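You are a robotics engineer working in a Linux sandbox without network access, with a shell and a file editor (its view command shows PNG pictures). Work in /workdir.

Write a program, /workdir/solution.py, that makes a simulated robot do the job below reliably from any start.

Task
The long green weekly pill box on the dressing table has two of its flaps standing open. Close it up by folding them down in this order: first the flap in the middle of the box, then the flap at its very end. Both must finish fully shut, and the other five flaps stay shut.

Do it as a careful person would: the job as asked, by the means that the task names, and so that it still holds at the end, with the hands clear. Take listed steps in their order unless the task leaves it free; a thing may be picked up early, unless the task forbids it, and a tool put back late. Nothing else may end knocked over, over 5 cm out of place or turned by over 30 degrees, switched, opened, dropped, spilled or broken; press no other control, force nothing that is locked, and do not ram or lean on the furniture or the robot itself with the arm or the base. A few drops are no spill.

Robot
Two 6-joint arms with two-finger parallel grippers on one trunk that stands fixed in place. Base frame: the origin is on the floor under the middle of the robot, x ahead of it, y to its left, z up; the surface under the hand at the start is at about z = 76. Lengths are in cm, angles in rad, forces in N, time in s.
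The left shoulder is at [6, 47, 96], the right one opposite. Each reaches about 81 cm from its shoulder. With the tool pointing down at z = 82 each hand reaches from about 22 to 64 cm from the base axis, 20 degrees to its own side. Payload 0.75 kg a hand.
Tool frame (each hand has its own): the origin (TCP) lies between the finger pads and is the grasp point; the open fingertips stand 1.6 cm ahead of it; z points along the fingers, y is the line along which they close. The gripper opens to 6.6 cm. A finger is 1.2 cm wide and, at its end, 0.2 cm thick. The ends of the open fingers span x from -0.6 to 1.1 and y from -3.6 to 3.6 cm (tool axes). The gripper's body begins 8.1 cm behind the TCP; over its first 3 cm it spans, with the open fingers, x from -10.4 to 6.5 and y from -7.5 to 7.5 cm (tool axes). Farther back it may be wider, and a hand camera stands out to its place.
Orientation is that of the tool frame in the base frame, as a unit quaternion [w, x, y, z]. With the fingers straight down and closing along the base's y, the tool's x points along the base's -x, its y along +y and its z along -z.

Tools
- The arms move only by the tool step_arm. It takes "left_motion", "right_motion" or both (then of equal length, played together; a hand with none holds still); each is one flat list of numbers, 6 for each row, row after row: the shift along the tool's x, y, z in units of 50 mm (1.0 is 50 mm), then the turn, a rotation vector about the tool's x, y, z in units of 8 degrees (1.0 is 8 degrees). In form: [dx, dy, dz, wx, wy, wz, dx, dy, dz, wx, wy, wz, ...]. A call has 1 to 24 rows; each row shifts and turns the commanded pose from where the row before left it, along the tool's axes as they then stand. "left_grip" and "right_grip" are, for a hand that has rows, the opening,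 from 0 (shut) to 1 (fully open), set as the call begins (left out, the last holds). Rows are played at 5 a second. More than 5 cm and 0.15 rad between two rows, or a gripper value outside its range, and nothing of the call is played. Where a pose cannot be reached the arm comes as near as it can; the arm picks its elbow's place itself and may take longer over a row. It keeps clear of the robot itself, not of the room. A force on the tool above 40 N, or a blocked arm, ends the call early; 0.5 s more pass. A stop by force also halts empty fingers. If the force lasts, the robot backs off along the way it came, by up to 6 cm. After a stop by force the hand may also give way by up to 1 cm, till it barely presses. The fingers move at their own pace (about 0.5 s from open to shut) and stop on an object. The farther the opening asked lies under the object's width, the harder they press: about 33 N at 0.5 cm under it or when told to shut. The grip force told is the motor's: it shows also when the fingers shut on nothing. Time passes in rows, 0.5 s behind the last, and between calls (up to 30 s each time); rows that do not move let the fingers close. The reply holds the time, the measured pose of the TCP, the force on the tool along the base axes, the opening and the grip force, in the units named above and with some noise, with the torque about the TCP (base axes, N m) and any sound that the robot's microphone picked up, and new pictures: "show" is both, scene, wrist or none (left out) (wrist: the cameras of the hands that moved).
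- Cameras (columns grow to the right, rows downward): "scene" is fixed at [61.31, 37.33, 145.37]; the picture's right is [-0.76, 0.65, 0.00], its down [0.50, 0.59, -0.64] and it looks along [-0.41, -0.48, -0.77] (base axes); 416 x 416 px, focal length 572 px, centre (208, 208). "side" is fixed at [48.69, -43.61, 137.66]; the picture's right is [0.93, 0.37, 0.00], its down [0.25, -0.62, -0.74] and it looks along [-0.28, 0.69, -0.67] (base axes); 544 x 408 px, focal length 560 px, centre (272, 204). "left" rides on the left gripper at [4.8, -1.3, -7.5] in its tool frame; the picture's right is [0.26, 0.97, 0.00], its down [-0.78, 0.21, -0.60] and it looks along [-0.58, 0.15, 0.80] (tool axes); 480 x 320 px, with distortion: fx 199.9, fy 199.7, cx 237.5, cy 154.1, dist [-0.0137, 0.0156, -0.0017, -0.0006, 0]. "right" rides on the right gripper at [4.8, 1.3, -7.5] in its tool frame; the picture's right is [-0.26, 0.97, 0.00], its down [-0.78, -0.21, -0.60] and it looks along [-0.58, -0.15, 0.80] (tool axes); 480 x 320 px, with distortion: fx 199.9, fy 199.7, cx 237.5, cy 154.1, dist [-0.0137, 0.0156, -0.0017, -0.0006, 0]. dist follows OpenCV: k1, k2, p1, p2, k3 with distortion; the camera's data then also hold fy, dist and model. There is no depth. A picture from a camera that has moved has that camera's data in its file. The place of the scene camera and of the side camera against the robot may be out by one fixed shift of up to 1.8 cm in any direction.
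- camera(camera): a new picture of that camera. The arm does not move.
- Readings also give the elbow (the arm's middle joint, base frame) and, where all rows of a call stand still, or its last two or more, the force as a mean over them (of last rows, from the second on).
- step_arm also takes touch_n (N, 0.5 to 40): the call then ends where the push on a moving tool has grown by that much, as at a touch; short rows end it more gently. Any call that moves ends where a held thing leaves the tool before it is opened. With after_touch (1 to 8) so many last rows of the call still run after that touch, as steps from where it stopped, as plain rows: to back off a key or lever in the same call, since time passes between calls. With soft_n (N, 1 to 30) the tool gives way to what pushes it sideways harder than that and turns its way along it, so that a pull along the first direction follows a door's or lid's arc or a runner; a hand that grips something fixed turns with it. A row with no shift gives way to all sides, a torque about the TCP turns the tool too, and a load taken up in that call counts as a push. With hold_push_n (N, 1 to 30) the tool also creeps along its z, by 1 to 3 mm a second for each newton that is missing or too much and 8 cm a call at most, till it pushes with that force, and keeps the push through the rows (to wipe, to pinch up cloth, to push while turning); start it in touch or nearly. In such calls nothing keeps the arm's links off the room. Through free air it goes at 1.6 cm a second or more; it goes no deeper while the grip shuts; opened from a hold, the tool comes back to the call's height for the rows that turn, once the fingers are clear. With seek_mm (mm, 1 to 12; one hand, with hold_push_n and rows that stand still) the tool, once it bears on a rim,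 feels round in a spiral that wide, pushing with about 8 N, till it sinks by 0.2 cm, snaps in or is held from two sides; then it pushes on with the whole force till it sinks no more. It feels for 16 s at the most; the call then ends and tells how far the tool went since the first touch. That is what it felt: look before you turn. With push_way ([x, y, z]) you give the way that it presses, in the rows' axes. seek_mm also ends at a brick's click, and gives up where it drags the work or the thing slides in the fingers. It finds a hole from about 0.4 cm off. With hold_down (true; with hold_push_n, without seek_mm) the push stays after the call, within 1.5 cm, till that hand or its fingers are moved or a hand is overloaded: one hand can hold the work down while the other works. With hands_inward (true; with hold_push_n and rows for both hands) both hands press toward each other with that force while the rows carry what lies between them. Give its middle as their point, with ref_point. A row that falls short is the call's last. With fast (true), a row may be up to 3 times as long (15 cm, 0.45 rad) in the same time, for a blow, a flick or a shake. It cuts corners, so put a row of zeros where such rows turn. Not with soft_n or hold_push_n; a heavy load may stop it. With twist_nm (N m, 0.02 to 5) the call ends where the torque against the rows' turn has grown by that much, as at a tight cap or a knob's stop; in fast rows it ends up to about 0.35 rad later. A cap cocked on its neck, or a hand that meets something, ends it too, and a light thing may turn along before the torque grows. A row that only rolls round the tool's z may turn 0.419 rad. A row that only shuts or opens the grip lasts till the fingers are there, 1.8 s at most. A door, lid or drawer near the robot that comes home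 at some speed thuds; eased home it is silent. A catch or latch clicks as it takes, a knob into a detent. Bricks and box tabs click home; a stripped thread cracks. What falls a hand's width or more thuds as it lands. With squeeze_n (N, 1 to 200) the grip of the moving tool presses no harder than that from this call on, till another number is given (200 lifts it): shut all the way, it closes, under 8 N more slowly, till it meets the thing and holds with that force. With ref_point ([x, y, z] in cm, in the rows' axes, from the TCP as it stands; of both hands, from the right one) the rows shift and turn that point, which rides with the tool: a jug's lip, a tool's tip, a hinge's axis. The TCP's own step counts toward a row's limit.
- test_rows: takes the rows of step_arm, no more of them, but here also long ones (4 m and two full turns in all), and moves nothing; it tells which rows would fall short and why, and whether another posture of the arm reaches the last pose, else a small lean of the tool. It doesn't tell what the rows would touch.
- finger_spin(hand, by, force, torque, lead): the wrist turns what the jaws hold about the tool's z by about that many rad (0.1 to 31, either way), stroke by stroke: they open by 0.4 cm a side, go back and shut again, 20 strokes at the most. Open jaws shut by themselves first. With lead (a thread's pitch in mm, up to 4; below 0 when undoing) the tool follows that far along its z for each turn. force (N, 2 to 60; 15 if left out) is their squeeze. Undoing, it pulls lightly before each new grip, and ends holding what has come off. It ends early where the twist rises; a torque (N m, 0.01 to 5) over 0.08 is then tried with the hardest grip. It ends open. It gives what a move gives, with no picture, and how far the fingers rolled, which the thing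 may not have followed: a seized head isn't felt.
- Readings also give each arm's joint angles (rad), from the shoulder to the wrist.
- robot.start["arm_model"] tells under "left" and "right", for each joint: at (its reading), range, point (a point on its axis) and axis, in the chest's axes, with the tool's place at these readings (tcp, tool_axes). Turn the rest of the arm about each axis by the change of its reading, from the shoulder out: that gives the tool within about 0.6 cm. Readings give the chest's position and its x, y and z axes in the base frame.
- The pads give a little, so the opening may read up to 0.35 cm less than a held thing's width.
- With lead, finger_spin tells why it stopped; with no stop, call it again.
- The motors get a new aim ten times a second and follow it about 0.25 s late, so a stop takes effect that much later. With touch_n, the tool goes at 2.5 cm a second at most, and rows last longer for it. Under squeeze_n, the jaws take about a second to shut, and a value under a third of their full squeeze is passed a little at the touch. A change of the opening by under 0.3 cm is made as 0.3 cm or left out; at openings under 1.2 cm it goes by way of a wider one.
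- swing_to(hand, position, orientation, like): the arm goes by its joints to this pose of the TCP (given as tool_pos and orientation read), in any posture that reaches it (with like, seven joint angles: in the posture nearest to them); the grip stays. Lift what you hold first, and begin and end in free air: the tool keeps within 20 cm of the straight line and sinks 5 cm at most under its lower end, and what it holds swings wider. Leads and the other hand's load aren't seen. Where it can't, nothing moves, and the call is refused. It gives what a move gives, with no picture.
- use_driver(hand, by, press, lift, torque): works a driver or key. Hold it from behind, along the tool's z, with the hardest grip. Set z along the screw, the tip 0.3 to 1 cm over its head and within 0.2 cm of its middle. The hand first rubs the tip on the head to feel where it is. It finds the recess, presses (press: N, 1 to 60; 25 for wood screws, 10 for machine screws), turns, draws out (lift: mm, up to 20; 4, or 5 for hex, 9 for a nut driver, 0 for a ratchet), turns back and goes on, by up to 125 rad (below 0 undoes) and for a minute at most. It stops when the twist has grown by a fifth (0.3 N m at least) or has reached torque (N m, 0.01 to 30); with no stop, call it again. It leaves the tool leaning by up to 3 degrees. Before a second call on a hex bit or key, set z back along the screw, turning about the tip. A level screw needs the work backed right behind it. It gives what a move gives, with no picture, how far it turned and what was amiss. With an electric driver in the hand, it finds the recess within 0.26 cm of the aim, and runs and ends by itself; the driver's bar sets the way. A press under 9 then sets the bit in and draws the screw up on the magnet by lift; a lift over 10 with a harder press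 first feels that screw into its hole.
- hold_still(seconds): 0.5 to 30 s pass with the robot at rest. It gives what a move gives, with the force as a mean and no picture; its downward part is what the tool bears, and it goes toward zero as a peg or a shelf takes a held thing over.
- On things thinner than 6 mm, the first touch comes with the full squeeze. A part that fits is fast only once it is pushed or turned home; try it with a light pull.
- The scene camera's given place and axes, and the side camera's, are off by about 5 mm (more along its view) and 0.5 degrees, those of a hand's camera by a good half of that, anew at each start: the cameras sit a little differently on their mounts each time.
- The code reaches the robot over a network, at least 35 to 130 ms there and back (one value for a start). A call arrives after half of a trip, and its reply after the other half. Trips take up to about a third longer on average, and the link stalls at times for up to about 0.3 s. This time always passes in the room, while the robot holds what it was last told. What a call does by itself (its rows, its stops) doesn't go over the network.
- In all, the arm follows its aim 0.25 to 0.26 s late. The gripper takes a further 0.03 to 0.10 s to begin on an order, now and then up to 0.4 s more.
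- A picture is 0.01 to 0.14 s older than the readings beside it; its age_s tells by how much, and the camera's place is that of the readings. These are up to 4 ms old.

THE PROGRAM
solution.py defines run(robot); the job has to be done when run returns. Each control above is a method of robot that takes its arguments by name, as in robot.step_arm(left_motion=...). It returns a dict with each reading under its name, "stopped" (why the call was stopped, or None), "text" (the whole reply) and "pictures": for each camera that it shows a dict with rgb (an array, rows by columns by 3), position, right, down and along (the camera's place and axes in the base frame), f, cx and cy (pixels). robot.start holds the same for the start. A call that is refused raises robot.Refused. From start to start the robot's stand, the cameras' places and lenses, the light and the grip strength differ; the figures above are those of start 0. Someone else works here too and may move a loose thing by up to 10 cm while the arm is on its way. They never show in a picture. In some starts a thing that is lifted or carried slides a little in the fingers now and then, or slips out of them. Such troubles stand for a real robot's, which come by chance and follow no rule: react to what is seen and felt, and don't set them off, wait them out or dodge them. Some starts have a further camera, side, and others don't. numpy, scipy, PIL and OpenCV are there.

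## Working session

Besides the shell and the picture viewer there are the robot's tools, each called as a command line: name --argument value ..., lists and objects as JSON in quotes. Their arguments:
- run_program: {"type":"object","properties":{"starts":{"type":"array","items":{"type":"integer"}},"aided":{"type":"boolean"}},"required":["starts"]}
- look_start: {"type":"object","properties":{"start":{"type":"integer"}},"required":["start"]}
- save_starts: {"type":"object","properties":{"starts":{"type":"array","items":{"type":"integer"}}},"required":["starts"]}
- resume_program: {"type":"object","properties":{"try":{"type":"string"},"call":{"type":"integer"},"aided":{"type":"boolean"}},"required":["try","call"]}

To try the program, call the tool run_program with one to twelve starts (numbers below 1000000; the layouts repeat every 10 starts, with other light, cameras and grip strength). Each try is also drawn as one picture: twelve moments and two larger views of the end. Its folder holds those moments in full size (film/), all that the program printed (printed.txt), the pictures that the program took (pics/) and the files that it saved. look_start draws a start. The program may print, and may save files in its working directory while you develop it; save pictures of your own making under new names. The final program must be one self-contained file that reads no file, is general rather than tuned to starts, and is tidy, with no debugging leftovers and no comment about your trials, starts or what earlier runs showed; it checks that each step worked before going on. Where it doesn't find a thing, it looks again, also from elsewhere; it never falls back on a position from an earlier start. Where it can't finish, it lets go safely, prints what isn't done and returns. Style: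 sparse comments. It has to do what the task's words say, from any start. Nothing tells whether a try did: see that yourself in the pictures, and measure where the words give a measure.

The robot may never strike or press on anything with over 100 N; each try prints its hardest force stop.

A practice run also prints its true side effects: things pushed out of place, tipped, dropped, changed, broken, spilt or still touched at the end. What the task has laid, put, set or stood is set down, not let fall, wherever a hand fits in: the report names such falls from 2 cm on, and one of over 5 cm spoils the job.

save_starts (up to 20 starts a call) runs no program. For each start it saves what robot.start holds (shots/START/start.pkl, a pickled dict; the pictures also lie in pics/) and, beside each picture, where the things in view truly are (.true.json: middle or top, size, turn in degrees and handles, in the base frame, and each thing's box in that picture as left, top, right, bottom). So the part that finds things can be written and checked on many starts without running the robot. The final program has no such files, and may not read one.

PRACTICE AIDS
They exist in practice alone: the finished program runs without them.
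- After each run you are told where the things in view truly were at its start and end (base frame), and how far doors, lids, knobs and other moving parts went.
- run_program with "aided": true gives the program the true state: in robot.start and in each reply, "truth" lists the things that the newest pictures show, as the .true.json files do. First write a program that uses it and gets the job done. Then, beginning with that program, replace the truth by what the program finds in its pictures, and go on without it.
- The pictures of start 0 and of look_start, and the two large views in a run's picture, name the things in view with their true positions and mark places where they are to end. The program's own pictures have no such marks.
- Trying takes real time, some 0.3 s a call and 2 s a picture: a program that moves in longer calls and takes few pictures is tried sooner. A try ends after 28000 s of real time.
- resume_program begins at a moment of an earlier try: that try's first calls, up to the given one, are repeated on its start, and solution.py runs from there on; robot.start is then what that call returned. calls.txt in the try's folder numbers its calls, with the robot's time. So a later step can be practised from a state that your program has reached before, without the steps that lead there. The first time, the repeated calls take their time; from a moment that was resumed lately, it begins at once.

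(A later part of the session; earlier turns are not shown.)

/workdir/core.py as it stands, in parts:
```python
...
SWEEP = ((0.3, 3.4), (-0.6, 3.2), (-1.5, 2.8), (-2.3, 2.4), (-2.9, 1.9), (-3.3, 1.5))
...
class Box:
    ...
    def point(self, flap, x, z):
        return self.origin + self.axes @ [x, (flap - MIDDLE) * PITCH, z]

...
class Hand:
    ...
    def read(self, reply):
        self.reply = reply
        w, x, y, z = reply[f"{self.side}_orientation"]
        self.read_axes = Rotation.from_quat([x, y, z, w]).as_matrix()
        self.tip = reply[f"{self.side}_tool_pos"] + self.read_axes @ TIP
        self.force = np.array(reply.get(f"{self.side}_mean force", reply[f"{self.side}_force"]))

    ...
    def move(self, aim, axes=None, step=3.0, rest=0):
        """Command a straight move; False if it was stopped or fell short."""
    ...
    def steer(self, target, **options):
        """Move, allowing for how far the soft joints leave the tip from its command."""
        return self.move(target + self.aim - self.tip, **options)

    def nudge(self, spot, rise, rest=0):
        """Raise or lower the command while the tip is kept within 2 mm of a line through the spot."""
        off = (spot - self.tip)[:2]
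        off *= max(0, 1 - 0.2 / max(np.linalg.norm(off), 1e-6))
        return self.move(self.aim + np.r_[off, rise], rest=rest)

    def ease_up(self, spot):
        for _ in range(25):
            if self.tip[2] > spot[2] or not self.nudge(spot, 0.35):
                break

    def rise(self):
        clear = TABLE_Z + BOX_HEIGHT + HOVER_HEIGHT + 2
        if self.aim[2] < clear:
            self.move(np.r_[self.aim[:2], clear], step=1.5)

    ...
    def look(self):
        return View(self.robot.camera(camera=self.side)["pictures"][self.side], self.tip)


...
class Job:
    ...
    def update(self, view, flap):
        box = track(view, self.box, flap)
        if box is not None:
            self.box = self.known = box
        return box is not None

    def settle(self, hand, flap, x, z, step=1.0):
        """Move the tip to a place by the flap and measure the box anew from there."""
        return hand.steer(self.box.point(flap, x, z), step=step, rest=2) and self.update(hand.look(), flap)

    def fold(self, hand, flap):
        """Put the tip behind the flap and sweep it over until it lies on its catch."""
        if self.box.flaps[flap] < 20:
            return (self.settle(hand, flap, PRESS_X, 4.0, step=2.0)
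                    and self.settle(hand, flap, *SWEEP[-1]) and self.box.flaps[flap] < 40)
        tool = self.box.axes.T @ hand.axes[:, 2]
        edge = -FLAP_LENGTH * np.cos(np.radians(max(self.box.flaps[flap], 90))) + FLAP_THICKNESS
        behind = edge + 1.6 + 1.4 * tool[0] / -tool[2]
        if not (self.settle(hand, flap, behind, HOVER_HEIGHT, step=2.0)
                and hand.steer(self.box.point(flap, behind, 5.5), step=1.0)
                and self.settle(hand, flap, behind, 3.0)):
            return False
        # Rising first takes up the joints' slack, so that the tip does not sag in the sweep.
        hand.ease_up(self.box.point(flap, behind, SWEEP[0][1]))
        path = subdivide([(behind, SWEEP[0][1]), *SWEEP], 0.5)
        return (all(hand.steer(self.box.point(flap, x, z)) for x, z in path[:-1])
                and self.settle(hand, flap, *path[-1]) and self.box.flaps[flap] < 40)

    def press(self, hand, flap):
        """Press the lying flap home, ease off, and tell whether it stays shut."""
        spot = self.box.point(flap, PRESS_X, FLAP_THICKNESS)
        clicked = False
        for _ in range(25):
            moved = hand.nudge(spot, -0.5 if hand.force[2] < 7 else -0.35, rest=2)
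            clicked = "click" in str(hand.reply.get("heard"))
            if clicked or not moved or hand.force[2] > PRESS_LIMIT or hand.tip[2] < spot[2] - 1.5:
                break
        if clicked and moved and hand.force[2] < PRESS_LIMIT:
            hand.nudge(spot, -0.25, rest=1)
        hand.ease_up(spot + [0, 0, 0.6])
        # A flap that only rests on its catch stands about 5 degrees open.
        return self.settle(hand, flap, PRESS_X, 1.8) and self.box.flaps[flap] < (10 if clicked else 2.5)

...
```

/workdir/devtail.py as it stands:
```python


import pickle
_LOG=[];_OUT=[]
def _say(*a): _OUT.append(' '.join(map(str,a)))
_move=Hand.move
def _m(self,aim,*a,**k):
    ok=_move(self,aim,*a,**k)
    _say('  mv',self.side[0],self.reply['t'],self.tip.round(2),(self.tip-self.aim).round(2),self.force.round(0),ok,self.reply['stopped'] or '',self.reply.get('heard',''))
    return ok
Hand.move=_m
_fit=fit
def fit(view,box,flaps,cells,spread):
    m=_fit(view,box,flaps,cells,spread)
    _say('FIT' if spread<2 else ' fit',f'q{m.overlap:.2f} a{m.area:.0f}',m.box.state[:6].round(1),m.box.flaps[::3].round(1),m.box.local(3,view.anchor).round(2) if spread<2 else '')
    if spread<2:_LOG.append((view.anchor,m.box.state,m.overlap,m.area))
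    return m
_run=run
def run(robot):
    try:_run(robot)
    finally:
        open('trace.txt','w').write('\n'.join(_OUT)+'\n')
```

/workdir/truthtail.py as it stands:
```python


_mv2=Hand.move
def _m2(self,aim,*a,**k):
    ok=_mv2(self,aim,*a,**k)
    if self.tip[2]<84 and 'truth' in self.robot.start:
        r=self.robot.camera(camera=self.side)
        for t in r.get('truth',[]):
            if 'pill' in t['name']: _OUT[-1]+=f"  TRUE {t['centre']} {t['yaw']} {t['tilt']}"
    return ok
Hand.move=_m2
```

```bash
cd /workdir && grep -v '^ fit' runs/006_start21/trace.txt | cut -c1-150 | sed 's/True  //'
```

```text
  mv l 4.4 [30.06 29.96 98.72] [ 0.06 -0.04 -0.28] [12. -9.  4.] 
  mv r 6.6 [ 34.52 -12.4   91.97] [0.15 0.04 0.56] [2. 1. 6.] 
FIT q0.95 a132 [ 37.7 -12.   78.1   2.1   3.6   3.7] [  0.   99.6 103.8] [-3.19 -0.32 13.91]
  mv r 9.2 [ 40.16 -11.99  85.24] [-0.19 -0.1   0.24] [-11. -11.   2.] 
FIT q0.97 a102 [ 37.8 -12.2  78.1   2.6   3.4   3.5] [ 0.  99.8 99.9] [2.38 0.09 7.19]
  mv r 10.3 [ 40.72 -11.94  83.72] [-0.07  0.03  0.41] [-7. -7.  3.]   TRUE [36.0, -12.0, 77.2] -90.0 0
  mv r 12.0 [ 40.89 -11.85  81.3 ] [0.22 0.25 0.66] [2. 3. 6.]   TRUE [36.0, -12.0, 77.2] -90.0 0
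FIT q0.95 a68 [ 38.  -12.2  77.8   2.9   3.4   0.9] [ 0.  97.6 96.9] [2.95 0.18 3.48]
  mv r 13.1 [ 40.33 -12.37  80.5 ] [ 0.26 -0.07 -0.06] [7. 6. 2.]   TRUE [36.0, -12.0, 77.2] -90.0 0
  mv r 14.0 [ 39.76 -12.17  80.4 ] [ 0.2  -0.16 -0.87] [ 9.  8. -3.]   TRUE [36.0, -12.0, 77.2] -90.0 0
  mv r 14.9 [ 39.22 -12.12  80.73] [ 0.08 -0.18 -1.36] [12. 11. -7.]   TRUE [36.0, -12.0, 77.2] -90.0 0
  mv r 15.8 [ 38.86 -12.15  81.27] [ 0.07 -0.2  -1.31] [12. 11. -8.]   TRUE [36.0, -12.0, 77.2] -90.0 0
  mv r 16.7 [ 38.34 -12.24  81.22] [ 0.02 -0.29 -1.31] [13. 14. -5.]   TRUE [36.0, -12.0, 77.2] -90.0 0
  mv r 17.6 [ 37.96 -12.21  81.17] [ 0.06 -0.32 -1.29] [13. 14. -6.]   TRUE [36.0, -12.0, 77.2] -90.0 0
  mv r 18.5 [ 37.47 -12.24  81.1 ] [ 0.07 -0.36 -1.23] [13. 12. -4.]   TRUE [36.0, -12.0, 77.2] -90.0 0
  mv r 19.4 [ 36.97 -12.14  80.85] [ 0.02 -0.28 -1.25] [13. 13. -4.]   TRUE [36.0, -12.0, 77.2] -90.0 0
  mv r 20.3 [ 36.57 -12.29  80.77] [ 0.01 -0.33 -1.15] [12. 12. -5.]   TRUE [36.0, -12.0, 77.2] -90.0 0
  mv r 21.2 [ 36.18 -12.21  80.52] [ 0.03 -0.27 -1.1 ] [12. 13. -5.]   TRUE [36.0, -12.0, 77.2] -90.0 0
  mv r 22.1 [ 35.8  -12.29  80.15] [ 0.09 -0.28 -1.2 ] [12. 14. -6.]   TRUE [36.0, -12.0, 77.2] -90.0 0
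  mv r 23.0 [ 35.34 -12.36  80.02] [ 0.07 -0.33 -1.15] [12. 13. -5.]   TRUE [36.0, -12.0, 77.2] -90.0 0
  mv r 24.0 [ 35.02 -12.31  79.79] [ 0.1  -0.32 -1.02] [11. 12. -5.]   TRUE [36.0, -12.0, 77.2] -90.0 0
  mv r 25.3 [ 34.66 -12.23  79.49] [ 0.1  -0.21 -0.85] [10. 11. -4.]   TRUE [36.0, -12.0, 77.2] -90.0 0
FIT q0.95 a96 [ 37.9 -11.9  77.8   3.4   2.9   2.3] [ 0.  16.9 99.7] [-3.25 -0.15  1.67]
  mv r 26.7 [ 34.74 -12.08  79.45] [ 0.17 -0.06 -0.38] [ 8.  8. -1.]   TRUE [36.0, -12.0, 77.2] -90.0 0
  mv r 28.0 [ 34.85 -12.    79.39] [0.29 0.02 0.06] [5. 6. 2.]   TRUE [36.0, -12.0, 77.2] -90.0 0
  mv r 29.3 [ 34.87 -11.89  79.31] [0.37 0.16 0.47] [3. 3. 5.]   TRUE [36.0, -12.0, 77.2] -90.0 0
  mv r 30.6 [ 34.82 -11.92  78.95] [0.43 0.21 0.61] [3. 2. 6.]   TRUE [36.0, -12.0, 77.2] -90.0 0
  mv r 31.9 [ 34.79 -11.9   78.65] [0.46 0.28 0.81] [2. 2. 8.]   TRUE [36.0, -12.0, 77.2] -90.0 0
  mv r 33.2 [ 34.81 -11.85  78.59] [0.53 0.38 1.1 ] [ 3.  2. 13.]   TRUE [36.1, -11.9, 77.2] -90.0 0
  mv r 34.5 [ 34.81 -11.82  78.45] [0.61 0.49 1.31] [ 2.  3. 14.]   TRUE [36.1, -11.9, 77.2] -90.0 0
  mv r 35.8 [ 34.81 -11.8   78.35] [0.7  0.62 1.57] [ 3.  2. 16.] click  TRUE [36.1, -11.9, 77.2] -90.0 0
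  mv r 36.9 [ 34.83 -11.77  78.34] [0.81 0.78 1.81] [ 5.  4. 22.]   TRUE [36.1, -11.9, 77.2] -90.0 0
  mv r 37.9 [ 34.82 -11.77  78.35] [0.91 0.94 1.47] [ 9. 12. 14.]   TRUE [36.1, -11.9, 77.2] -90.0 0
  mv r 38.8 [ 34.69 -11.91  78.34] [0.88 0.95 1.11] [11. 14.  9.]   TRUE [36.0, -12.0, 77.2] -90.0 1
  mv r 39.6 [ 34.56 -12.06  78.36] [0.75 0.8  0.78] [ 9. 11.  5.]   TRUE [35.9, -12.2, 77.2] -90.0 1
  mv r 40.5 [ 34.42 -12.23  78.35] [0.61 0.63 0.41] [ 9. 11.  2.]   TRUE [35.7, -12.3, 77.2] -90.0 1
  mv r 41.4 [ 34.28 -12.44  78.34] [0.45 0.41 0.05] [8. 9. 0.]   TRUE [35.6, -12.5, 77.2] -90.0 1
  mv r 42.4 [ 34.11 -12.66  78.37] [ 0.1  -0.02 -0.27] [-2. -2. -2.]   TRUE [35.4, -12.8, 77.2] -90.0 0
  mv r 43.3 [ 34.3  -12.44  78.8 ] [-0.08 -0.22 -0.18] [-7. -9. -1.]   TRUE [35.3, -12.8, 77.2] -90.0 0
  mv r 44.6 [ 34.55 -12.15  79.39] [-0.13 -0.28 -0.41] [-7. -7. -2.]   TRUE [35.3, -12.8, 77.2] -90.0 0
FIT q0.96 a106 [ 37.3 -12.6  77.9   3.4   3.    1.9] [  0.   -2.  100.4] [-2.71  0.64  1.54]
  mv r 46.7 [ 34.49 -12.2   86.36] [-0.19 -0.33 -1.54] [-1.  0. -9.] 
  mv r 48.3 [33.83 -5.25 90.93] [ 0.04 -0.2   0.19] [ -9. -15.  -2.] 
FIT q0.97 a139 [ 37.2 -13.   78.3   2.3   1.8   4.6] [  0.    0.  100.1] [-3.1   7.92 12.66]
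  mv r 50.4 [39.58 -3.96 85.67] [-0.12 -0.15  0.1 ] [-12. -15.   0.] 
FIT q0.97 a139 [ 37.5 -12.9  78.1   2.1   3.6   4. ] [ 0.   0.  99.5] [2.41 8.85 7.59]
  mv r 51.8 [40.   -3.79 83.69] [-0.15 -0.06  0.2 ] [-12. -14.   2.]   TRUE [35.3, -12.8, 77.2] -90.0 0
  mv r 53.5 [40.35 -3.53 81.49] [0.19 0.29 0.61] [2. 4. 6.]   TRUE [35.3, -12.8, 77.2] -90.0 0
FIT q0.96 a93 [ 37.6 -12.9  77.8   2.    4.5   3.2] [ 0.  0. 99.] [3.06 9.29 3.7 ]
  mv r 54.6 [39.74 -4.26 80.14] [ 0.25 -0.04 -0.44] [ 9. 10. -0.]   TRUE [35.3, -12.8, 77.2] -90.0 0
  mv r 55.5 [39.08 -4.21 80.03] [ 0.13 -0.29 -1.6 ] [12. 13. -6.]   TRUE [35.3, -12.8, 77.2] -90.0 0
  mv r 56.4 [38.52 -4.2  80.68] [-0.07 -0.52 -2.1 ] [ 3.  3. -8.]   TRUE [35.3, -12.8, 77.2] -90.0 0
  mv r 57.3 [38.17 -4.11 81.12] [-0.14 -0.63 -2.17] [ 0. -1. -9.]   TRUE [35.3, -12.8, 77.2] -90.0 0
  mv r 58.2 [37.89 -3.8  81.45] [-0.02 -0.43 -1.9 ] [ 7. 10. -7.]   TRUE [35.3, -12.8, 77.2] -90.0 0
  mv r 59.1 [37.4  -3.9  81.28] [ 0.08 -0.3  -1.74] [15. 19. -3.]   TRUE [35.3, -12.8, 77.2] -90.0 0
  mv r 60.0 [36.86 -4.14 81.12] [ 0.12 -0.4  -1.63] [14. 18. -4.]   TRUE [35.3, -12.8, 77.2] -90.0 0
  mv r 61.0 [36.4  -3.99 80.86] [ 0.13 -0.33 -1.62] [14. 18. -4.]   TRUE [35.3, -12.8, 77.2] -90.0 0
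  mv r 61.9 [35.93 -4.07 80.63] [ 0.12 -0.33 -1.64] [14. 18. -4.]   TRUE [35.3, -12.8, 77.2] -90.0 0
  mv r 62.8 [35.48 -4.11 80.43] [ 0.09 -0.35 -1.65] [13. 18. -5.]   TRUE [35.3, -12.8, 77.2] -90.0 0
  mv r 63.7 [35.14 -4.16 80.25] [ 0.14 -0.41 -1.63] [12. 18. -5.]   TRUE [35.3, -12.8, 77.2] -90.0 0
  mv r 64.6 [34.68 -4.13 80.01] [ 0.12 -0.42 -1.56] [13. 18. -5.]   TRUE [35.3, -12.8, 77.2] -90.0 0
  mv r 65.5 [34.35 -4.13 79.68] [ 0.12 -0.42 -1.51] [12. 18. -4.]   TRUE [35.3, -12.8, 77.2] -90.0 0
  mv r 66.8 [33.93 -4.1  79.37] [ 0.04 -0.38 -1.43] [11. 16. -5.]   TRUE [35.3, -12.8, 77.2] -90.0 0
FIT q0.96 a82 [ 37.7 -12.7  77.9   2.7   2.8   3.4] [ 0.   0.  15.6] [-3.35  8.8   1.46]
  mv r 68.3 [33.97 -3.92 79.37] [ 0.09 -0.2  -0.92] [ 9. 13. -2.]   TRUE [35.3, -12.8, 77.2] -90.0 0
  mv r 69.6 [34.05 -3.81 79.27] [ 0.17 -0.09 -0.52] [ 7. 10. -0.]   TRUE [35.3, -12.8, 77.2] -90.0 0
  mv r 70.9 [34.14 -3.67 79.28] [ 0.25  0.05 -0.02] [4. 7. 2.]   TRUE [35.3, -12.8, 77.2] -90.0 0
  mv r 72.2 [34.11 -3.67 79.03] [0.3  0.18 0.23] [4. 6. 4.]   TRUE [35.3, -12.8, 77.2] -90.0 0
  mv r 73.5 [34.04 -3.74 78.79] [0.29 0.25 0.49] [3. 5. 4.]   TRUE [35.3, -12.8, 77.2] -90.0 0
  mv r 74.9 [34.12 -3.72 78.58] [0.39 0.33 0.78] [2. 3. 7.]   TRUE [35.4, -12.7, 77.2] -90.0 0
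  mv r 76.2 [34.18 -3.65 78.52] [0.5  0.49 1.08] [ 1.  3. 10.]   TRUE [35.4, -12.7, 77.2] -90.0 0
  mv r 77.5 [34.12 -3.65 78.27] [0.54 0.66 1.18] [ 4.  7. 10.] click  TRUE [35.4, -12.7, 77.2] -90.0 0
  mv r 78.5 [34.12 -3.64 78.25] [0.61 0.82 1.41] [ 7. 12. 14.]   TRUE [35.4, -12.7, 77.2] -90.0 0
  mv r 79.5 [34.07 -3.7  78.25] [0.63 0.93 1.06] [10. 17.  9.]   TRUE [35.4, -12.8, 77.2] -90.0 1
  mv r 80.3 [33.99 -3.8  78.27] [0.58 0.92 0.73] [ 9. 15.  6.]   TRUE [35.3, -12.9, 77.2] -90.0 1
  mv r 81.2 [33.93 -4.   78.23] [0.52 0.72 0.34] [ 9. 15.  3.]   TRUE [35.2, -13.0, 77.2] -90.0 0
  mv r 82.1 [33.82 -4.18 78.28] [0.41 0.54 0.03] [ 9. 16.  0.]   TRUE [35.1, -13.2, 77.2] -90.0 0
  mv r 83.1 [33.7  -4.37 78.29] [ 0.26  0.32 -0.31] [ 5.  9. -0.]   TRUE [35.0, -13.4, 77.2] -90.0 0
  mv r 84.0 [33.56 -4.65 78.34] [-0.03 -0.18 -0.6 ] [-4. -5. -3.]   TRUE [34.9, -13.6, 77.2] -90.0 0
  mv r 84.8 [33.92 -4.11 79.1 ] [ 0.02 -0.14 -0.2 ] [ -9. -13.   0.]   TRUE [34.9, -13.6, 77.2] -90.0 0
  mv r 86.2 [33.94 -4.08 79.38] [-0.   -0.23 -0.52] [ -8. -10.  -2.]   TRUE [34.9, -13.6, 77.2] -90.0 0
FIT q0.97 a95 [ 37.3 -13.6  78.    3.    2.5   3. ] [ 0.   0.  -1.2] [-2.89  9.67  1.4 ]
  mv r 88.2 [33.88 -4.19 85.96] [-0.07 -0.34 -1.94] [-0. -1. -8.] 
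  mv r 90.0 [ 34.44 -14.74  90.02] [ 0.08  0.13 -0.84] [11. 13. -1.] 
FIT q0.98 a138 [ 36.2 -13.9  78.    2.7   3.    5.3] [0. 3. 0.] [-1.8  -0.79 12.03]
  mv r 92.7 [ 30.26 -29.73  98.69] [ 0.26  0.27 -0.31] [10.  8.  1.] 
```

```bash
cd /workdir && python - <<'E'
s=open('core.py').read()
s=s.replace('''                and self.settle(hand, flap, behind, 3.0)):
            return False
        # Rising first takes up the joints' slack, so that the tip does not sag in the sweep.
        hand.ease_up(self.box.point(flap, behind, SWEEP[0][1]))
''','''                and self.settle(hand, flap, behind, 3.4)):
            return False
        # Coming up from below takes up the joints' slack, so that the tip does not sag in the sweep.
        hand.creep(self.box.point(flap, behind, SWEEP[0][1] - 0.4), -0.35)
        hand.creep(self.box.point(flap, behind, SWEEP[0][1] - 0.1), 0.35)
''')
s=s.replace('''    def ease_up(self, spot):
        for _ in range(25):
            if self.tip[2] > spot[2] or not self.nudge(spot, 0.35):
                break
''','''    def creep(self, spot, rise):
        """Nudge up or down until the tip has passed the spot's height."""
        for _ in range(15):
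            if (self.tip[2] - spot[2]) * rise > 0 or not self.nudge(spot, rise):
                break
''')
s=s.replace('''        hand.ease_up(spot + [0, 0, 0.6])
''','''        # Taking the command back to the tip itself unloads the arm without dragging the box.
        hand.move(hand.tip, step=0.5)
        hand.creep(spot + [0, 0, 0.6], 0.35)
''')
open('core.py','w').write(s)
E
cat core.py devtail.py truthtail.py > solution.py; python -c "import solution"
```

```text
(no output)
```

run_program --starts '[21]' --aided true

```text
start 21: the program ran to its end; ended at 111 s after 190 calls; force stops 0; side effects: none; picture: runs/007_start21/film.png
truly, at the start (base frame, cm): spare green wednesday lid middle [38.5, -12.0, 80.7], turned to 100.0 degrees (shut 0.0, open 115.0); spare green sunday lid middle [38.5, -3.1, 80.7], turned to 100.0 degrees (shut 0.0, open 115.0); spare green saturday lid middle [35.7, -20.9, 78.6], turned to -0.0 degrees (shut 0.0, open 115.0); spare green friday lid middle [35.7, -18.0, 78.6], turned to -0.0 degrees (shut 0.0, open 115.0); spare green thursday lid middle [35.7, -15.0, 78.6], turned to -0.0 degrees (shut 0.0, open 115.0); hair roller middle [44.0, -23.0, 79.1], turned 180.0 degrees; spare green monday lid middle [35.7, -6.1, 78.6], turned to -0.0 degrees (shut 0.0, open 115.0); spare green tuesday lid middle [35.7, -9.0, 78.6], turned to -0.0 degrees (shut 0.0, open 115.0); pill organizer middle [36.0, -12.0, 77.2], turned -90.0 degrees; eye shadow lid middle [43.9, 0.0, 77.5], turned to -0.0 degrees (shut 0.0, open 115.0); makeup sponge middle [44.0, 14.0, 77.4]; eye shadow middle [44.0, 0.0, 76.5], turned -90.0 degrees; remover pot lid middle [53.0, -31.9, 79.4], turned to -0.0 degrees (shut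 0.0, open 150.0); remover pad pot middle [53.0, -32.0, 77.5], turned 180.0 degrees; roller case button middle [60.0, -22.0, 80.3], slid to -0.0 (shut 0.0, open 0.3); hair brush middle [39.0, 35.0, 77.0], turned -100.0 degrees
truly, at the end (base frame, cm): spare green wednesday lid middle [35.7, -12.1, 78.6], turned to -0.0 degrees (shut 0.0, open 115.0); spare green sunday lid middle [35.7, -3.1, 78.6], turned to -0.0 degrees (shut 0.0, open 115.0); spare green saturday lid middle [35.7, -21.0, 78.6], turned to -0.0 degrees (shut 0.0, open 115.0); hair brush middle [39.0, 35.0, 77.0], turned -100.0 degrees; spare green friday lid middle [35.7, -18.0, 78.6], turned to -0.0 degrees (shut 0.0, open 115.0); hair roller middle [44.0, -23.0, 79.1], turned 180.0 degrees; spare green thursday lid middle [35.7, -15.0, 78.6], turned to -0.0 degrees (shut 0.0, open 115.0); pill organizer middle [36.0, -12.1, 77.2], turned -90.0 degrees; spare green tuesday lid middle [35.7, -9.1, 78.6], turned to -0.0 degrees (shut 0.0, open 115.0); makeup sponge middle [44.0, 14.0, 77.4]; spare green monday lid middle [35.7, -6.1, 78.6], turned to -0.0 degrees (shut 0.0, open 115.0); wax pot middle [45.0, -49.0, 79.5], turned 180.0 degrees; flat iron jaw middle [60.9, 14.7, 81.6], turned to 12.0 degrees (shut 12.0, open 0.0); eye shadow lid middle [43.9, 0.0, 77.5], turned to -0.0 degrees (shut 0.0, open 115.0); diffuser button middle [62.2, 42.2, 78.8], slid to -0.0 (shut 0.0, open 0.3); eye shadow middle [44.0, 0.0, 76.5], turned -90.0 degrees
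truly, parts that move: spare green wednesday lid turns from 0 (shut) to 115 (open) degrees: 100 at the start, -0 to 100 on the way, -0 at the end; spare green sunday lid turns from 0 (shut) to 115 (open) degrees: 100 at the start, 0 to 100.2 on the way, -0 at the end; spare green saturday lid turns from 0 (shut) to 115 (open) degrees: -0 at the start, -0 to -0 on the way, -0 at the end; spare green friday lid turns from 0 (shut) to 115 (open) degrees: -0 at the start, -0 to -0 on the way, -0 at the end; spare green thursday lid turns from 0 (shut) to 115 (open) degrees: -0 at the start, -0 to -0 on the way, -0 at the end; spare green monday lid turns from 0 (shut) to 115 (open) degrees: -0 at the start, -0 to -0 on the way, -0 at the end; spare green tuesday lid turns from 0 (shut) to 115 (open) degrees: -0 at the start, -0 to -0 on the way, -0 at the end; eye shadow lid turns from 0 (shut) to 115 (open) degrees: -0 at the start, -0 to -0 on the way, -0 at the end
Both flaps are shut: the middle one first, then the end one.
```

```bash
cd /workdir && grep -v '^ fit' runs/007_start21/trace.txt | cut -c1-150 | sed 's/True  //'
```

```text
  mv l 4.3 [30.05 29.89 98.72] [ 0.05 -0.11 -0.28] [12. -9.  4.] 
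  mv r 6.5 [ 34.6  -12.44  92.  ] [ 0.23 -0.    0.59] [2. 2. 6.] 
FIT q0.95 a133 [ 37.7 -12.   78.1   2.    3.7   3.8] [  0.   99.9 102.7] [-3.09 -0.35 13.91]
  mv r 9.0 [ 40.03 -12.07  85.24] [-0.25 -0.19  0.24] [-11. -10.   2.] 
FIT q0.97 a106 [ 37.9 -12.2  77.9   2.5   3.6   2.5] [ 0.  98.9 98.8] [ 2.13 -0.01  7.33]
  mv r 10.2 [ 40.77 -11.99  83.48] [-0.22 -0.15  0.3 ] [-12. -11.   2.]   TRUE [36.0, -12.0, 77.2] -90.0 0
  mv r 11.9 [ 41.19 -11.64  81.72] [0.23 0.25 0.71] [2. 3. 6.]   TRUE [36.0, -12.0, 77.2] -90.0 0
FIT q0.96 a64 [ 38.  -12.2  77.7   2.4   3.9   1. ] [ 0.  97.3 96. ] [3.17 0.41 3.99]
  mv r 13.0 [ 40.92 -11.93  81.2 ] [0.15 0.21 0.54] [3. 4. 4.]   TRUE [36.0, -12.0, 77.2] -90.0 0
  mv r 13.8 [ 40.9  -11.97  81.01] [0.14 0.18 0.7 ] [2. 3. 6.]   TRUE [36.0, -12.0, 77.2] -90.0 0
  mv r 14.8 [ 40.9  -11.97  80.6 ] [0.13 0.17 0.64] [-0.  1.  6.]   TRUE [36.0, -12.0, 77.2] -90.0 0
  mv r 15.6 [ 40.9  -11.98  80.58] [0.13 0.16 0.27] [-3. -3.  1.]   TRUE [36.0, -12.0, 77.2] -90.0 0
  mv r 16.5 [ 40.78 -12.1   80.52] [ 0.01  0.04 -0.14] [-2. -1. -0.]   TRUE [36.0, -12.0, 77.2] -90.0 0
  mv r 17.5 [ 40.67 -12.24  80.51] [-0.1 -0.1 -0.5] [-1. -1. -3.]   TRUE [36.0, -12.0, 77.2] -90.0 0
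  mv r 18.4 [ 40.5  -12.37  80.49] [-0.33 -0.28 -0.86] [-5. -6. -4.]   TRUE [36.0, -12.0, 77.2] -90.0 0
  mv r 19.3 [ 40.7  -12.22  80.9 ] [-0.35 -0.32 -0.8 ] [-6. -6. -4.]   TRUE [36.0, -12.0, 77.2] -90.0 0
  mv r 20.2 [ 40.75 -12.17  81.12] [-0.33 -0.3  -0.94] [-6. -5. -5.]   TRUE [36.0, -12.0, 77.2] -90.0 0
  mv r 21.1 [ 40.76 -12.17  81.14] [ 0.04 -0.39 -0.93] [ 3.  2. -4.]   TRUE [36.0, -12.0, 77.2] -90.0 0
  mv r 22.0 [ 39.89 -12.08  80.75] [ 0.   -0.37 -1.3 ] [15. 13. -5.]   TRUE [36.0, -12.0, 77.2] -90.0 0
  mv r 22.9 [ 39.47 -12.06  81.14] [ 0.03 -0.31 -1.29] [13. 12. -6.]   TRUE [36.0, -12.0, 77.2] -90.0 0
  mv r 23.7 [ 38.95 -12.11  81.2 ] [ 0.02 -0.29 -1.21] [14. 14. -4.]   TRUE [36.0, -12.0, 77.2] -90.0 0
  mv r 24.6 [ 38.46 -12.16  81.1 ] [-0.01 -0.29 -1.23] [14. 14. -5.]   TRUE [36.0, -12.0, 77.2] -90.0 0
  mv r 25.5 [ 38.05 -12.2   81.16] [ 0.03 -0.31 -1.13] [14. 13. -5.]   TRUE [36.0, -12.0, 77.2] -90.0 0
  mv r 26.4 [ 37.54 -12.17  80.89] [ 0.02 -0.28 -1.19] [13. 13. -5.]   TRUE [36.0, -12.0, 77.2] -90.0 0
  mv r 27.4 [ 37.08 -12.19  80.81] [-0.01 -0.25 -1.16] [12. 13. -5.]   TRUE [36.0, -12.0, 77.2] -90.0 0
  mv r 28.2 [ 36.62 -12.31  80.65] [-0.06 -0.33 -1.09] [12. 12. -5.]   TRUE [36.0, -12.0, 77.2] -90.0 0
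  mv r 29.1 [ 36.25 -12.28  80.36] [-0.05 -0.35 -1.11] [12. 13. -5.]   TRUE [36.0, -12.0, 77.2] -90.0 0
  mv r 30.0 [ 35.83 -12.23  80.19] [-0.04 -0.31 -1.08] [13. 14. -6.]   TRUE [36.0, -12.0, 77.2] -90.0 0
  mv r 30.9 [ 35.4  -12.33  79.88] [-0.08 -0.35 -1.08] [12. 13. -5.]   TRUE [36.0, -12.0, 77.2] -90.0 0
  mv r 31.8 [ 35.1  -12.28  79.65] [-0.06 -0.32 -0.99] [13. 12. -5.]   TRUE [36.0, -12.0, 77.2] -90.0 0
  mv r 33.1 [ 34.75 -12.32  79.36] [-0.05 -0.32 -0.86] [11. 12. -5.]   TRUE [36.0, -12.0, 77.2] -90.0 0
FIT q0.95 a98 [ 37.9 -11.9  77.8   3.4   2.8   2.4] [ 0.  14.1 99. ] [-3.14 -0.21  1.54]
  mv r 34.6 [ 34.84 -12.12  79.3 ] [ 0.09 -0.18 -0.41] [ 8.  9. -2.]   TRUE [36.0, -12.0, 77.2] -90.0 0
  mv r 36.0 [ 34.85 -12.08  79.2 ] [ 0.16 -0.14 -0.01] [6. 6. 1.]   TRUE [36.0, -12.0, 77.2] -90.0 0
  mv r 37.2 [ 34.92 -11.91  79.15] [0.3  0.05 0.44] [4. 3. 4.]   TRUE [36.0, -12.0, 77.2] -90.0 0
  mv r 38.5 [ 34.83 -11.95  78.9 ] [0.38 0.11 0.68] [3. 2. 6.]   TRUE [36.0, -12.0, 77.2] -90.0 0
  mv r 39.8 [ 34.83 -11.93  78.66] [0.46 0.18 0.94] [3. 1. 9.]   TRUE [36.1, -12.0, 77.2] -90.0 0
  mv r 41.3 [ 34.89 -11.85  78.56] [0.61 0.33 1.19] [ 3.  1. 13.]   TRUE [36.1, -11.9, 77.2] -90.0 0
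  mv r 42.7 [ 34.85 -11.84  78.42] [0.73 0.48 1.41] [ 5.  4. 14.]   TRUE [36.1, -11.9, 77.2] -90.0 0
  mv r 44.0 [ 34.85 -11.8   78.32] [0.85 0.65 1.66] [ 5.  5. 18.] click  TRUE [36.1, -11.9, 77.2] -90.0 0
  mv r 45.0 [ 34.84 -11.78  78.32] [0.99 0.83 1.91] [ 6.  7. 20.]   TRUE [36.1, -11.9, 77.2] -90.0 0
  mv r 46.8 [ 34.82 -11.88  78.59] [-0.02 -0.11  0.27] [-10. -11.   1.]   TRUE [36.0, -12.0, 77.2] -90.0 0
  mv r 47.7 [ 34.74 -11.98  78.58] [-0.01 -0.12 -0.09] [-5. -5. -0.]   TRUE [36.0, -12.0, 77.2] -90.0 0
  mv r 48.6 [ 34.66 -12.08  78.57] [-0.08 -0.21 -0.45] [-4. -3. -3.]   TRUE [36.0, -12.0, 77.2] -90.0 0
  mv r 49.5 [ 34.52 -12.26  78.55] [-0.22 -0.39 -0.82] [-4. -2. -6.]   TRUE [36.0, -12.0, 77.2] -90.0 0
  mv r 50.4 [ 34.47 -12.34  78.61] [-0.27 -0.47 -1.12] [-3. -3. -6.]   TRUE [36.0, -12.0, 77.2] -90.0 0
  mv r 51.3 [ 34.4  -12.44  78.67] [-0.37 -0.62 -1.41] [-2. -1. -9.]   TRUE [36.0, -12.0, 77.2] -90.0 0
  mv r 52.2 [ 34.49 -12.36  79.01] [-0.37 -0.7  -1.42] [ -0.  -2. -10.]   TRUE [36.0, -12.0, 77.2] -90.0 0
  mv r 53.5 [ 34.68 -12.09  79.58] [-0.27 -0.68 -1.46] [-0. -2. -9.]   TRUE [36.0, -12.0, 77.2] -90.0 0
FIT q0.95 a99 [ 37.9 -11.9  77.8   3.3   3.    2.2] [  0.   -1.4 100.2] [-3.27 -0.01  1.76]
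  mv r 55.4 [ 34.78 -11.88  86.32] [-0.17 -0.47 -1.58] [ 0. -1. -9.] 
  mv r 57.0 [34.51 -4.56 90.83] [ 0.06 -0.26  0.13] [-10. -16.  -2.] 
FIT q0.97 a139 [ 38.  -12.2  78.2   2.2   2.1   4. ] [ 0.   0.  97.8] [-3.22  7.81 12.61]
  mv r 59.2 [40.18 -3.05 85.73] [-0.11 -0.07  0.15] [-13. -16.  -0.] 
FIT q0.95 a140 [ 37.9 -12.   78.1   1.8   4.7   5.6] [  0.   0. 114.] [2.54 8.84 7.67]
  mv r 60.5 [40.49 -2.7  84.1 ] [0.07 0.2  0.68] [2. 4. 6.] 
  mv r 62.1 [40.3  -2.96 81.39] [0.07 0.23 0.61] [2. 4. 6.]   TRUE [36.0, -12.0, 77.2] -90.0 0
FIT q0.96 a109 [ 38.2 -12.1  78.    1.7   4.8   3.8] [ 0.   0.  98.9] [2.37 9.06 3.43]
  mv r 63.1 [40.39 -2.99 81.01] [0.03 0.24 0.58] [0. 1. 6.]   TRUE [36.0, -12.0, 77.2] -90.0 0
  mv r 64.1 [40.43 -3.02 80.66] [0.04 0.23 0.58] [2. 4. 5.]   TRUE [36.0, -12.0, 77.2] -90.0 0
  mv r 65.0 [40.39 -3.07 80.56] [-0.    0.19  0.13] [-0.  0.  2.]   TRUE [36.0, -12.0, 77.2] -90.0 0
  mv r 65.9 [40.3  -3.21 80.53] [-0.1   0.05 -0.25] [-2. -1.  0.]   TRUE [36.0, -12.0, 77.2] -90.0 0
  mv r 66.8 [40.26 -3.33 80.64] [-0.26 -0.11 -0.48] [-11. -12.  -2.]   TRUE [36.0, -12.0, 77.2] -90.0 0
  mv r 67.7 [40.44 -3.17 81.12] [-0.25 -0.07 -0.35] [-12. -13.  -1.]   TRUE [36.0, -12.0, 77.2] -90.0 0
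  mv r 68.7 [40.39 -3.26 81.17] [-0.3  -0.16 -0.65] [-10. -12.  -2.]   TRUE [36.0, -12.0, 77.2] -90.0 0
  mv r 69.6 [40.41 -3.27 81.36] [-0.33 -0.21 -0.81] [-10. -10.  -4.]   TRUE [36.0, -12.0, 77.2] -90.0 0
  mv r 70.5 [40.42 -3.26 81.38] [-0.04 -0.35 -0.79] [-2. -5. -3.]   TRUE [36.0, -12.0, 77.2] -90.0 0
  mv r 71.4 [39.74 -3.05 81.06] [ 0.03 -0.28 -1.09] [13. 16. -2.]   TRUE [36.0, -12.0, 77.2] -90.0 0
  mv r 72.2 [39.12 -3.24 80.64] [-0.06 -0.37 -1.81] [16. 20. -5.]   TRUE [36.0, -12.0, 77.2] -90.0 0
  mv r 73.2 [38.82 -3.   81.47] [ 0.02 -0.22 -1.7 ] [14. 18. -6.]   TRUE [36.0, -12.0, 77.2] -90.0 0
  mv r 74.1 [38.2  -3.36 81.38] [-0.06 -0.4  -1.69] [14. 20. -4.]   TRUE [36.0, -12.0, 77.2] -90.0 0
  mv r 75.0 [37.82 -3.23 81.23] [-0.06 -0.45 -1.73] [16. 20. -4.]   TRUE [36.0, -12.0, 77.2] -90.0 0
  mv r 75.9 [37.4  -3.16 81.2 ] [-0.03 -0.41 -1.7 ] [15. 19. -3.]   TRUE [36.0, -12.0, 77.2] -90.0 0
  mv r 76.8 [36.94 -3.23 81.06] [-0.02 -0.43 -1.63] [15. 18. -4.]   TRUE [36.0, -12.0, 77.2] -90.0 0
  mv r 77.7 [36.45 -3.28 80.75] [-0.09 -0.49 -1.68] [14. 19. -4.]   TRUE [36.0, -12.0, 77.2] -90.0 0
  mv r 78.5 [36.11 -3.19 80.61] [-0.07 -0.45 -1.66] [14. 20. -5.]   TRUE [36.0, -12.0, 77.2] -90.0 0
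  mv r 79.5 [35.77 -3.28 80.42] [ 0.02 -0.48 -1.63] [14. 18. -4.]   TRUE [36.0, -12.0, 77.2] -90.0 0
  mv r 80.4 [35.27 -3.29 80.11] [-0.02 -0.51 -1.62] [12. 18. -5.]   TRUE [36.0, -12.0, 77.2] -90.0 0
  mv r 81.2 [34.96 -3.16 79.9 ] [-0.02 -0.4  -1.51] [12. 19. -5.]   TRUE [36.0, -12.0, 77.2] -90.0 0
  mv r 82.5 [34.55 -3.37 79.36] [-0.1  -0.49 -1.61] [12. 18. -5.]   TRUE [36.0, -12.0, 77.2] -90.0 0
FIT q0.97 a81 [ 38.3 -12.   78.    2.8   2.5   3.4] [ 0.  0. 15.] [-3.37  8.76  1.36]
  mv r 84.0 [34.61 -3.2  79.31] [-0.04 -0.32 -1.16] [11. 15. -3.]   TRUE [36.0, -12.0, 77.2] -90.0 0
  mv r 85.4 [34.66 -3.13 79.22] [ 0.01 -0.25 -0.75] [ 8. 12. -1.]   TRUE [36.0, -12.0, 77.2] -90.0 0
  mv r 86.7 [34.76 -2.92 79.22] [ 0.11 -0.04 -0.25] [6. 8. 1.]   TRUE [36.0, -12.0, 77.2] -90.0 0
  mv r 88.0 [34.74 -2.99 78.99] [0.15 0.01 0.02] [5. 8. 2.]   TRUE [36.0, -12.0, 77.2] -90.0 0
  mv r 89.3 [34.75 -2.95 78.82] [0.19 0.11 0.35] [4. 5. 4.]   TRUE [36.0, -12.0, 77.2] -90.0 0
  mv r 90.6 [34.73 -2.97 78.59] [0.22 0.18 0.62] [3. 3. 6.]   TRUE [36.0, -12.0, 77.2] -90.0 0
  mv r 91.9 [34.79 -2.88 78.52] [0.31 0.34 1.04] [ 3.  3. 10.]   TRUE [36.1, -11.9, 77.2] -90.0 0
  mv r 93.2 [34.76 -2.88 78.26] [0.37 0.5  1.14] [ 4.  7. 10.] click  TRUE [36.1, -11.9, 77.2] -90.0 0
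  mv r 94.3 [34.77 -2.86 78.24] [0.45 0.68 1.37] [ 7. 12. 13.]   TRUE [36.1, -11.9, 77.2] -90.0 0
  mv r 95.8 [34.71 -2.98 78.45] [-0.06 -0.12  0.2 ] [-10. -16.   1.]   TRUE [36.0, -12.1, 77.2] -90.0 0
  mv r 96.7 [34.64 -3.07 78.43] [-0.11 -0.16 -0.16] [ -7. -11.   0.]   TRUE [36.0, -12.1, 77.2] -90.0 0
  mv r 97.6 [34.57 -3.17 78.43] [-0.17 -0.25 -0.51] [ -7. -11.  -1.]   TRUE [36.0, -12.1, 77.2] -90.0 0
  mv r 98.5 [34.53 -3.26 78.46] [-0.22 -0.34 -0.83] [-6. -8. -3.]   TRUE [36.0, -12.1, 77.2] -90.0 0
  mv r 99.4 [34.49 -3.36 78.47] [-0.25 -0.44 -1.17] [-4. -4. -5.]   TRUE [36.0, -12.1, 77.2] -90.0 0
  mv r 100.3 [34.47 -3.4  78.64] [-0.28 -0.49 -1.35] [-3. -4. -6.]   TRUE [36.0, -12.1, 77.2] -90.0 0
  mv r 101.1 [34.44 -3.44 78.67] [-0.33 -0.55 -1.68] [-2. -3. -7.]   TRUE [36.0, -12.1, 77.2] -90.0 0
  mv r 102.0 [34.46 -3.43 78.82] [-0.36 -0.61 -1.87] [-2. -2. -8.]   TRUE [36.0, -12.1, 77.2] -90.0 0
  mv r 102.9 [34.49 -3.4  79.07] [-0.36 -0.63 -1.98] [-1. -2. -9.]   TRUE [36.0, -12.1, 77.2] -90.0 0
  mv r 104.3 [34.62 -3.25 79.71] [-0.35 -0.66 -2.07] [-1. -1. -9.]   TRUE [36.0, -12.1, 77.2] -90.0 0
FIT q0.97 a89 [ 38.4 -12.   77.7   2.3   3.5   3.5] [0.  0.  0.5] [-3.37  8.85  1.98]
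  mv r 106.3 [34.71 -3.   85.82] [-0.26 -0.41 -2.08] [ 0. -0. -8.] 
  mv r 108.1 [ 35.31 -13.29  89.53] [-0.05 -0.09 -1.08] [11. 14. -1.] 
FIT q0.98 a135 [ 37.6 -12.2  78.    2.4   3.2   4.2] [0.  0.9 0. ] [-2.3  -1.   11.55]
  mv r 110.9 [ 30.12 -29.76  98.61] [ 0.12  0.24 -0.39] [10.  9.  1.] 
```

```bash
cd /workdir && cat > opentail.py <<'E'


# practice only: the flap is first pushed back to its stop
_fold=Job.fold
def _f(self,hand,flap):
    done=self.__dict__.setdefault('opened',set())
    if flap not in done:
        done.add(flap);aim,axes=hand.aim.copy(),hand.axes.copy();b=self.box
        hand.steer(b.point(flap,-1.8,7),step=2);hand.steer(b.point(flap,-1.8,5),step=1);hand.steer(b.point(flap,-1.5,3.8),step=1,rest=2)
        for x in np.arange(-1.0,1.1,0.4): hand.steer(b.point(flap,x,3.7))
        hand.steer(b.point(flap,0,4.5))
        hand.rise();hand.move(aim,axes,rest=2);_say('OPENED');self.update(hand.look(),flap)
    return _fold(self,hand,flap)
Job.fold=_f
E
cat core.py devtail.py truthtail.py opentail.py > solution.py; python -c "import solution"
```

```text
(no output)
```

run_program --starts '[25,20]' --aided true

```text
start 25: the program ran to its end; ended at 211 s after 346 calls; force stops 0; side effects: none; picture: runs/008_start25/film.png
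truly, at the start (base frame, cm): spare green wednesday lid middle [38.5, -7.0, 80.7], turned to 100.0 degrees (shut 0.0, open 115.0); spare green sunday lid middle [38.5, 1.9, 80.7], turned to 100.0 degrees (shut 0.0, open 115.0); spare green monday lid middle [35.7, -1.1, 78.6], turned to -0.0 degrees (shut 0.0, open 115.0); spare green saturday lid middle [35.7, -15.9, 78.6], turned to -0.0 degrees (shut 0.0, open 115.0); hair roller middle [44.0, -18.0, 79.1], turned -180.0 degrees; eye shadow lid middle [43.9, 5.0, 77.5], turned to -0.0 degrees (shut 0.0, open 115.0); spare green friday lid middle [35.7, -12.9, 78.6], turned to -0.0 degrees (shut 0.0, open 115.0); spare green tuesday lid middle [35.7, -4.0, 78.6], turned to -0.0 degrees (shut 0.0, open 115.0); eye shadow middle [44.0, 5.0, 76.5], turned -90.0 degrees; spare green thursday lid middle [35.7, -10.0, 78.6], turned to -0.0 degrees (shut 0.0, open 115.0); makeup sponge middle [44.0, 19.0, 77.4]; pill organizer middle [36.0, -7.0, 77.2], turned -90.0 degrees; remover pot lid middle [53.0, -26.9, 79.4], turned to -0.0 degrees (shut 0.0, open 150.0); remover pad pot middle [53.0, -27.0, 77.5], turned -180.0 degrees; roller case button middle [60.0, -17.0, 80.3], slid to -0.0 (shut 0.0, open 0.3); flat iron jaw middle [60.9, 19.7, 81.6], turned to 12.0 degrees (shut 12.0, open 0.0)
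truly, at the end (base frame, cm): spare green wednesday lid middle [35.7, -6.8, 78.6], turned to -0.0 degrees (shut 0.0, open 115.0); spare green sunday lid middle [35.7, 2.1, 78.6], turned to -0.0 degrees (shut 0.0, open 115.0); hair brush middle [39.0, 40.0, 77.0], turned -100.0 degrees; spare green saturday lid middle [35.7, -15.7, 78.6], turned to -0.0 degrees (shut 0.0, open 115.0); hair roller middle [44.0, -18.0, 79.1], turned -180.0 degrees; spare green friday lid middle [35.7, -12.8, 78.6], turned to -0.0 degrees (shut 0.0, open 115.0); makeup sponge middle [44.0, 19.0, 77.4]; wax pot middle [45.0, -44.0, 79.5], turned -180.0 degrees; spare green thursday lid middle [35.7, -9.8, 78.6], turned to -0.0 degrees (shut 0.0, open 115.0); remover pot lid middle [53.0, -26.9, 79.4], turned to -0.0 degrees (shut 0.0, open 150.0); remover pad pot middle [53.0, -27.0, 77.5], turned -180.0 degrees; pill organizer middle [36.0, -6.8, 77.2], turned -90.0 degrees; spare green tuesday lid middle [35.7, -3.9, 78.6], turned to -0.0 degrees (shut 0.0, open 115.0); wax warmer dial middle [58.5, -38.0, 80.0], turned to 0.0 degrees (shut 0.0, open 120.0); eye shadow lid middle [43.9, 5.0, 77.5], turned to -0.0 degrees (shut 0.0, open 115.0); spare green monday lid middle [35.7, -0.9, 78.6], turned to -0.0 degrees (shut 0.0, open 115.0)
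truly, parts that move: spare green wednesday lid turns from 0 (shut) to 115 (open) degrees: 100 at the start, -0 to 110.1 on the way, -0 at the end; spare green sunday lid turns from 0 (shut) to 115 (open) degrees: 100 at the start, -0 to 112.3 on the way, -0 at the end; spare green monday lid turns from 0 (shut) to 115 (open) degrees: -0 at the start, -0 to -0 on the way, -0 at the end; spare green saturday lid turns from 0 (shut) to 115 (open) degrees: -0 at the start, -0 to -0 on the way, -0 at the end; eye shadow lid turns from 0 (shut) to 115 (open) degrees: -0 at the start, -0 to -0 on the way, -0 at the end; spare green friday lid turns from 0 (shut) to 115 (open) degrees: -0 at the start, -0 to -0 on the way, -0 at the end; spare green tuesday lid turns from 0 (shut) to 115 (open) degrees: -0 at the start, -0 to -0 on the way, -0 at the end; spare green thursday lid turns from 0 (shut) to 115 (open) degrees: -0 at the start, -0 to -0 on the way, -0 at the end
Both flaps are shut: the middle one first, then the end one.

start 20: the program ran to its end; ended at 202 s after 306 calls; force stops 0; side effects: none; picture: runs/008_start20/film.png
truly, at the start (base frame, cm): spare green wednesday lid middle [43.5, -2.0, 80.7], turned to 100.0 degrees (shut 0.0, open 115.0); spare green sunday lid middle [43.5, 6.9, 80.7], turned to 100.0 degrees (shut 0.0, open 115.0); spare green monday lid middle [40.7, 3.9, 78.6], turned to -0.0 degrees (shut 0.0, open 115.0); spare green saturday lid middle [40.7, -10.9, 78.6], turned to -0.0 degrees (shut 0.0, open 115.0); spare green friday lid middle [40.7, -8.0, 78.6], turned to -0.0 degrees (shut 0.0, open 115.0); spare green tuesday lid middle [40.7, 1.0, 78.6], turned to -0.0 degrees (shut 0.0, open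 115.0); spare green thursday lid middle [40.7, -5.0, 78.6], turned to -0.0 degrees (shut 0.0, open 115.0); hair roller middle [49.0, -13.0, 79.1], turned 180.0 degrees; eye shadow lid middle [48.9, 10.0, 77.5], turned to -0.0 degrees (shut 0.0, open 115.0); eye shadow middle [49.0, 10.0, 76.5], turned -90.0 degrees; pill organizer middle [41.0, -2.0, 77.2], turned -90.0 degrees; makeup sponge middle [49.0, 24.0, 77.4]; remover pot lid middle [58.0, -21.9, 79.4], turned to -0.0 degrees (shut 0.0, open 150.0); remover pad pot middle [58.0, -22.0, 77.5], turned 180.0 degrees; hair brush middle [44.0, 45.0, 77.0], turned -100.0 degrees; wax pot middle [50.0, -39.0, 79.5], turned 180.0 degrees
truly, at the end (base frame, cm): spare green wednesday lid middle [40.1, -2.0, 78.6], turned to -0.0 degrees (shut 0.0, open 115.0); spare green sunday lid middle [39.7, 6.9, 78.6], turned to -0.0 degrees (shut 0.0, open 115.0); hair brush middle [44.0, 45.0, 77.0], turned -100.0 degrees; makeup sponge middle [49.0, 24.0, 77.4]; spare green saturday lid middle [40.5, -10.9, 78.6], turned to -0.0 degrees (shut 0.0, open 115.0); spare green friday lid middle [40.4, -7.9, 78.6], turned to -0.0 degrees (shut 0.0, open 115.0); hair roller middle [49.0, -13.0, 79.1], turned 180.0 degrees; spare green thursday lid middle [40.3, -4.9, 78.6], turned to -0.0 degrees (shut 0.0, open 115.0); spare green monday lid middle [39.8, 4.0, 78.6], turned to -0.0 degrees (shut 0.0, open 115.0); eye shadow lid middle [48.9, 10.0, 77.5], turned to -0.0 degrees (shut 0.0, open 115.0); eye shadow middle [49.0, 10.0, 76.5], turned -90.0 degrees; spare green tuesday lid middle [40.0, 1.0, 78.6], turned to -0.0 degrees (shut 0.0, open 115.0); pill organizer middle [40.4, -2.0, 77.2], turned -87.0 degrees; flat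 iron jaw middle [65.9, 24.7, 81.6], turned to 12.0 degrees (shut 12.0, open 0.0); roller case button middle [65.0, -12.0, 80.3], slid to -0.0 (shut 0.0, open 0.3); gel nail strip middle [49.0, -63.0, 76.4], turned 180.0 degrees
truly, parts that move: spare green wednesday lid turns from 0 (shut) to 115 (open) degrees: 100 at the start, -0 to 111.9 on the way, -0 at the end; spare green sunday lid turns from 0 (shut) to 115 (open) degrees: 100 at the start, -0 to 115 on the way, -0 at the end; spare green monday lid turns from 0 (shut) to 115 (open) degrees: -0 at the start, -0 to -0 on the way, -0 at the end; spare green saturday lid turns from 0 (shut) to 115 (open) degrees: -0 at the start, -0 to -0 on the way, -0 at the end; spare green friday lid turns from 0 (shut) to 115 (open) degrees: -0 at the start, -0 to -0 on the way, -0 at the end; spare green tuesday lid turns from 0 (shut) to 115 (open) degrees: -0 at the start, -0 to -0 on the way, -0 at the end; spare green thursday lid turns from 0 (shut) to 115 (open) degrees: -0 at the start, -0 to -0 on the way, -0 at the end; eye shadow lid turns from 0 (shut) to 115 (open) degrees: -0 at the start, -0 to -0 on the way, -0 at the end
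Both flaps are shut: the middle one first, then the end one.
```

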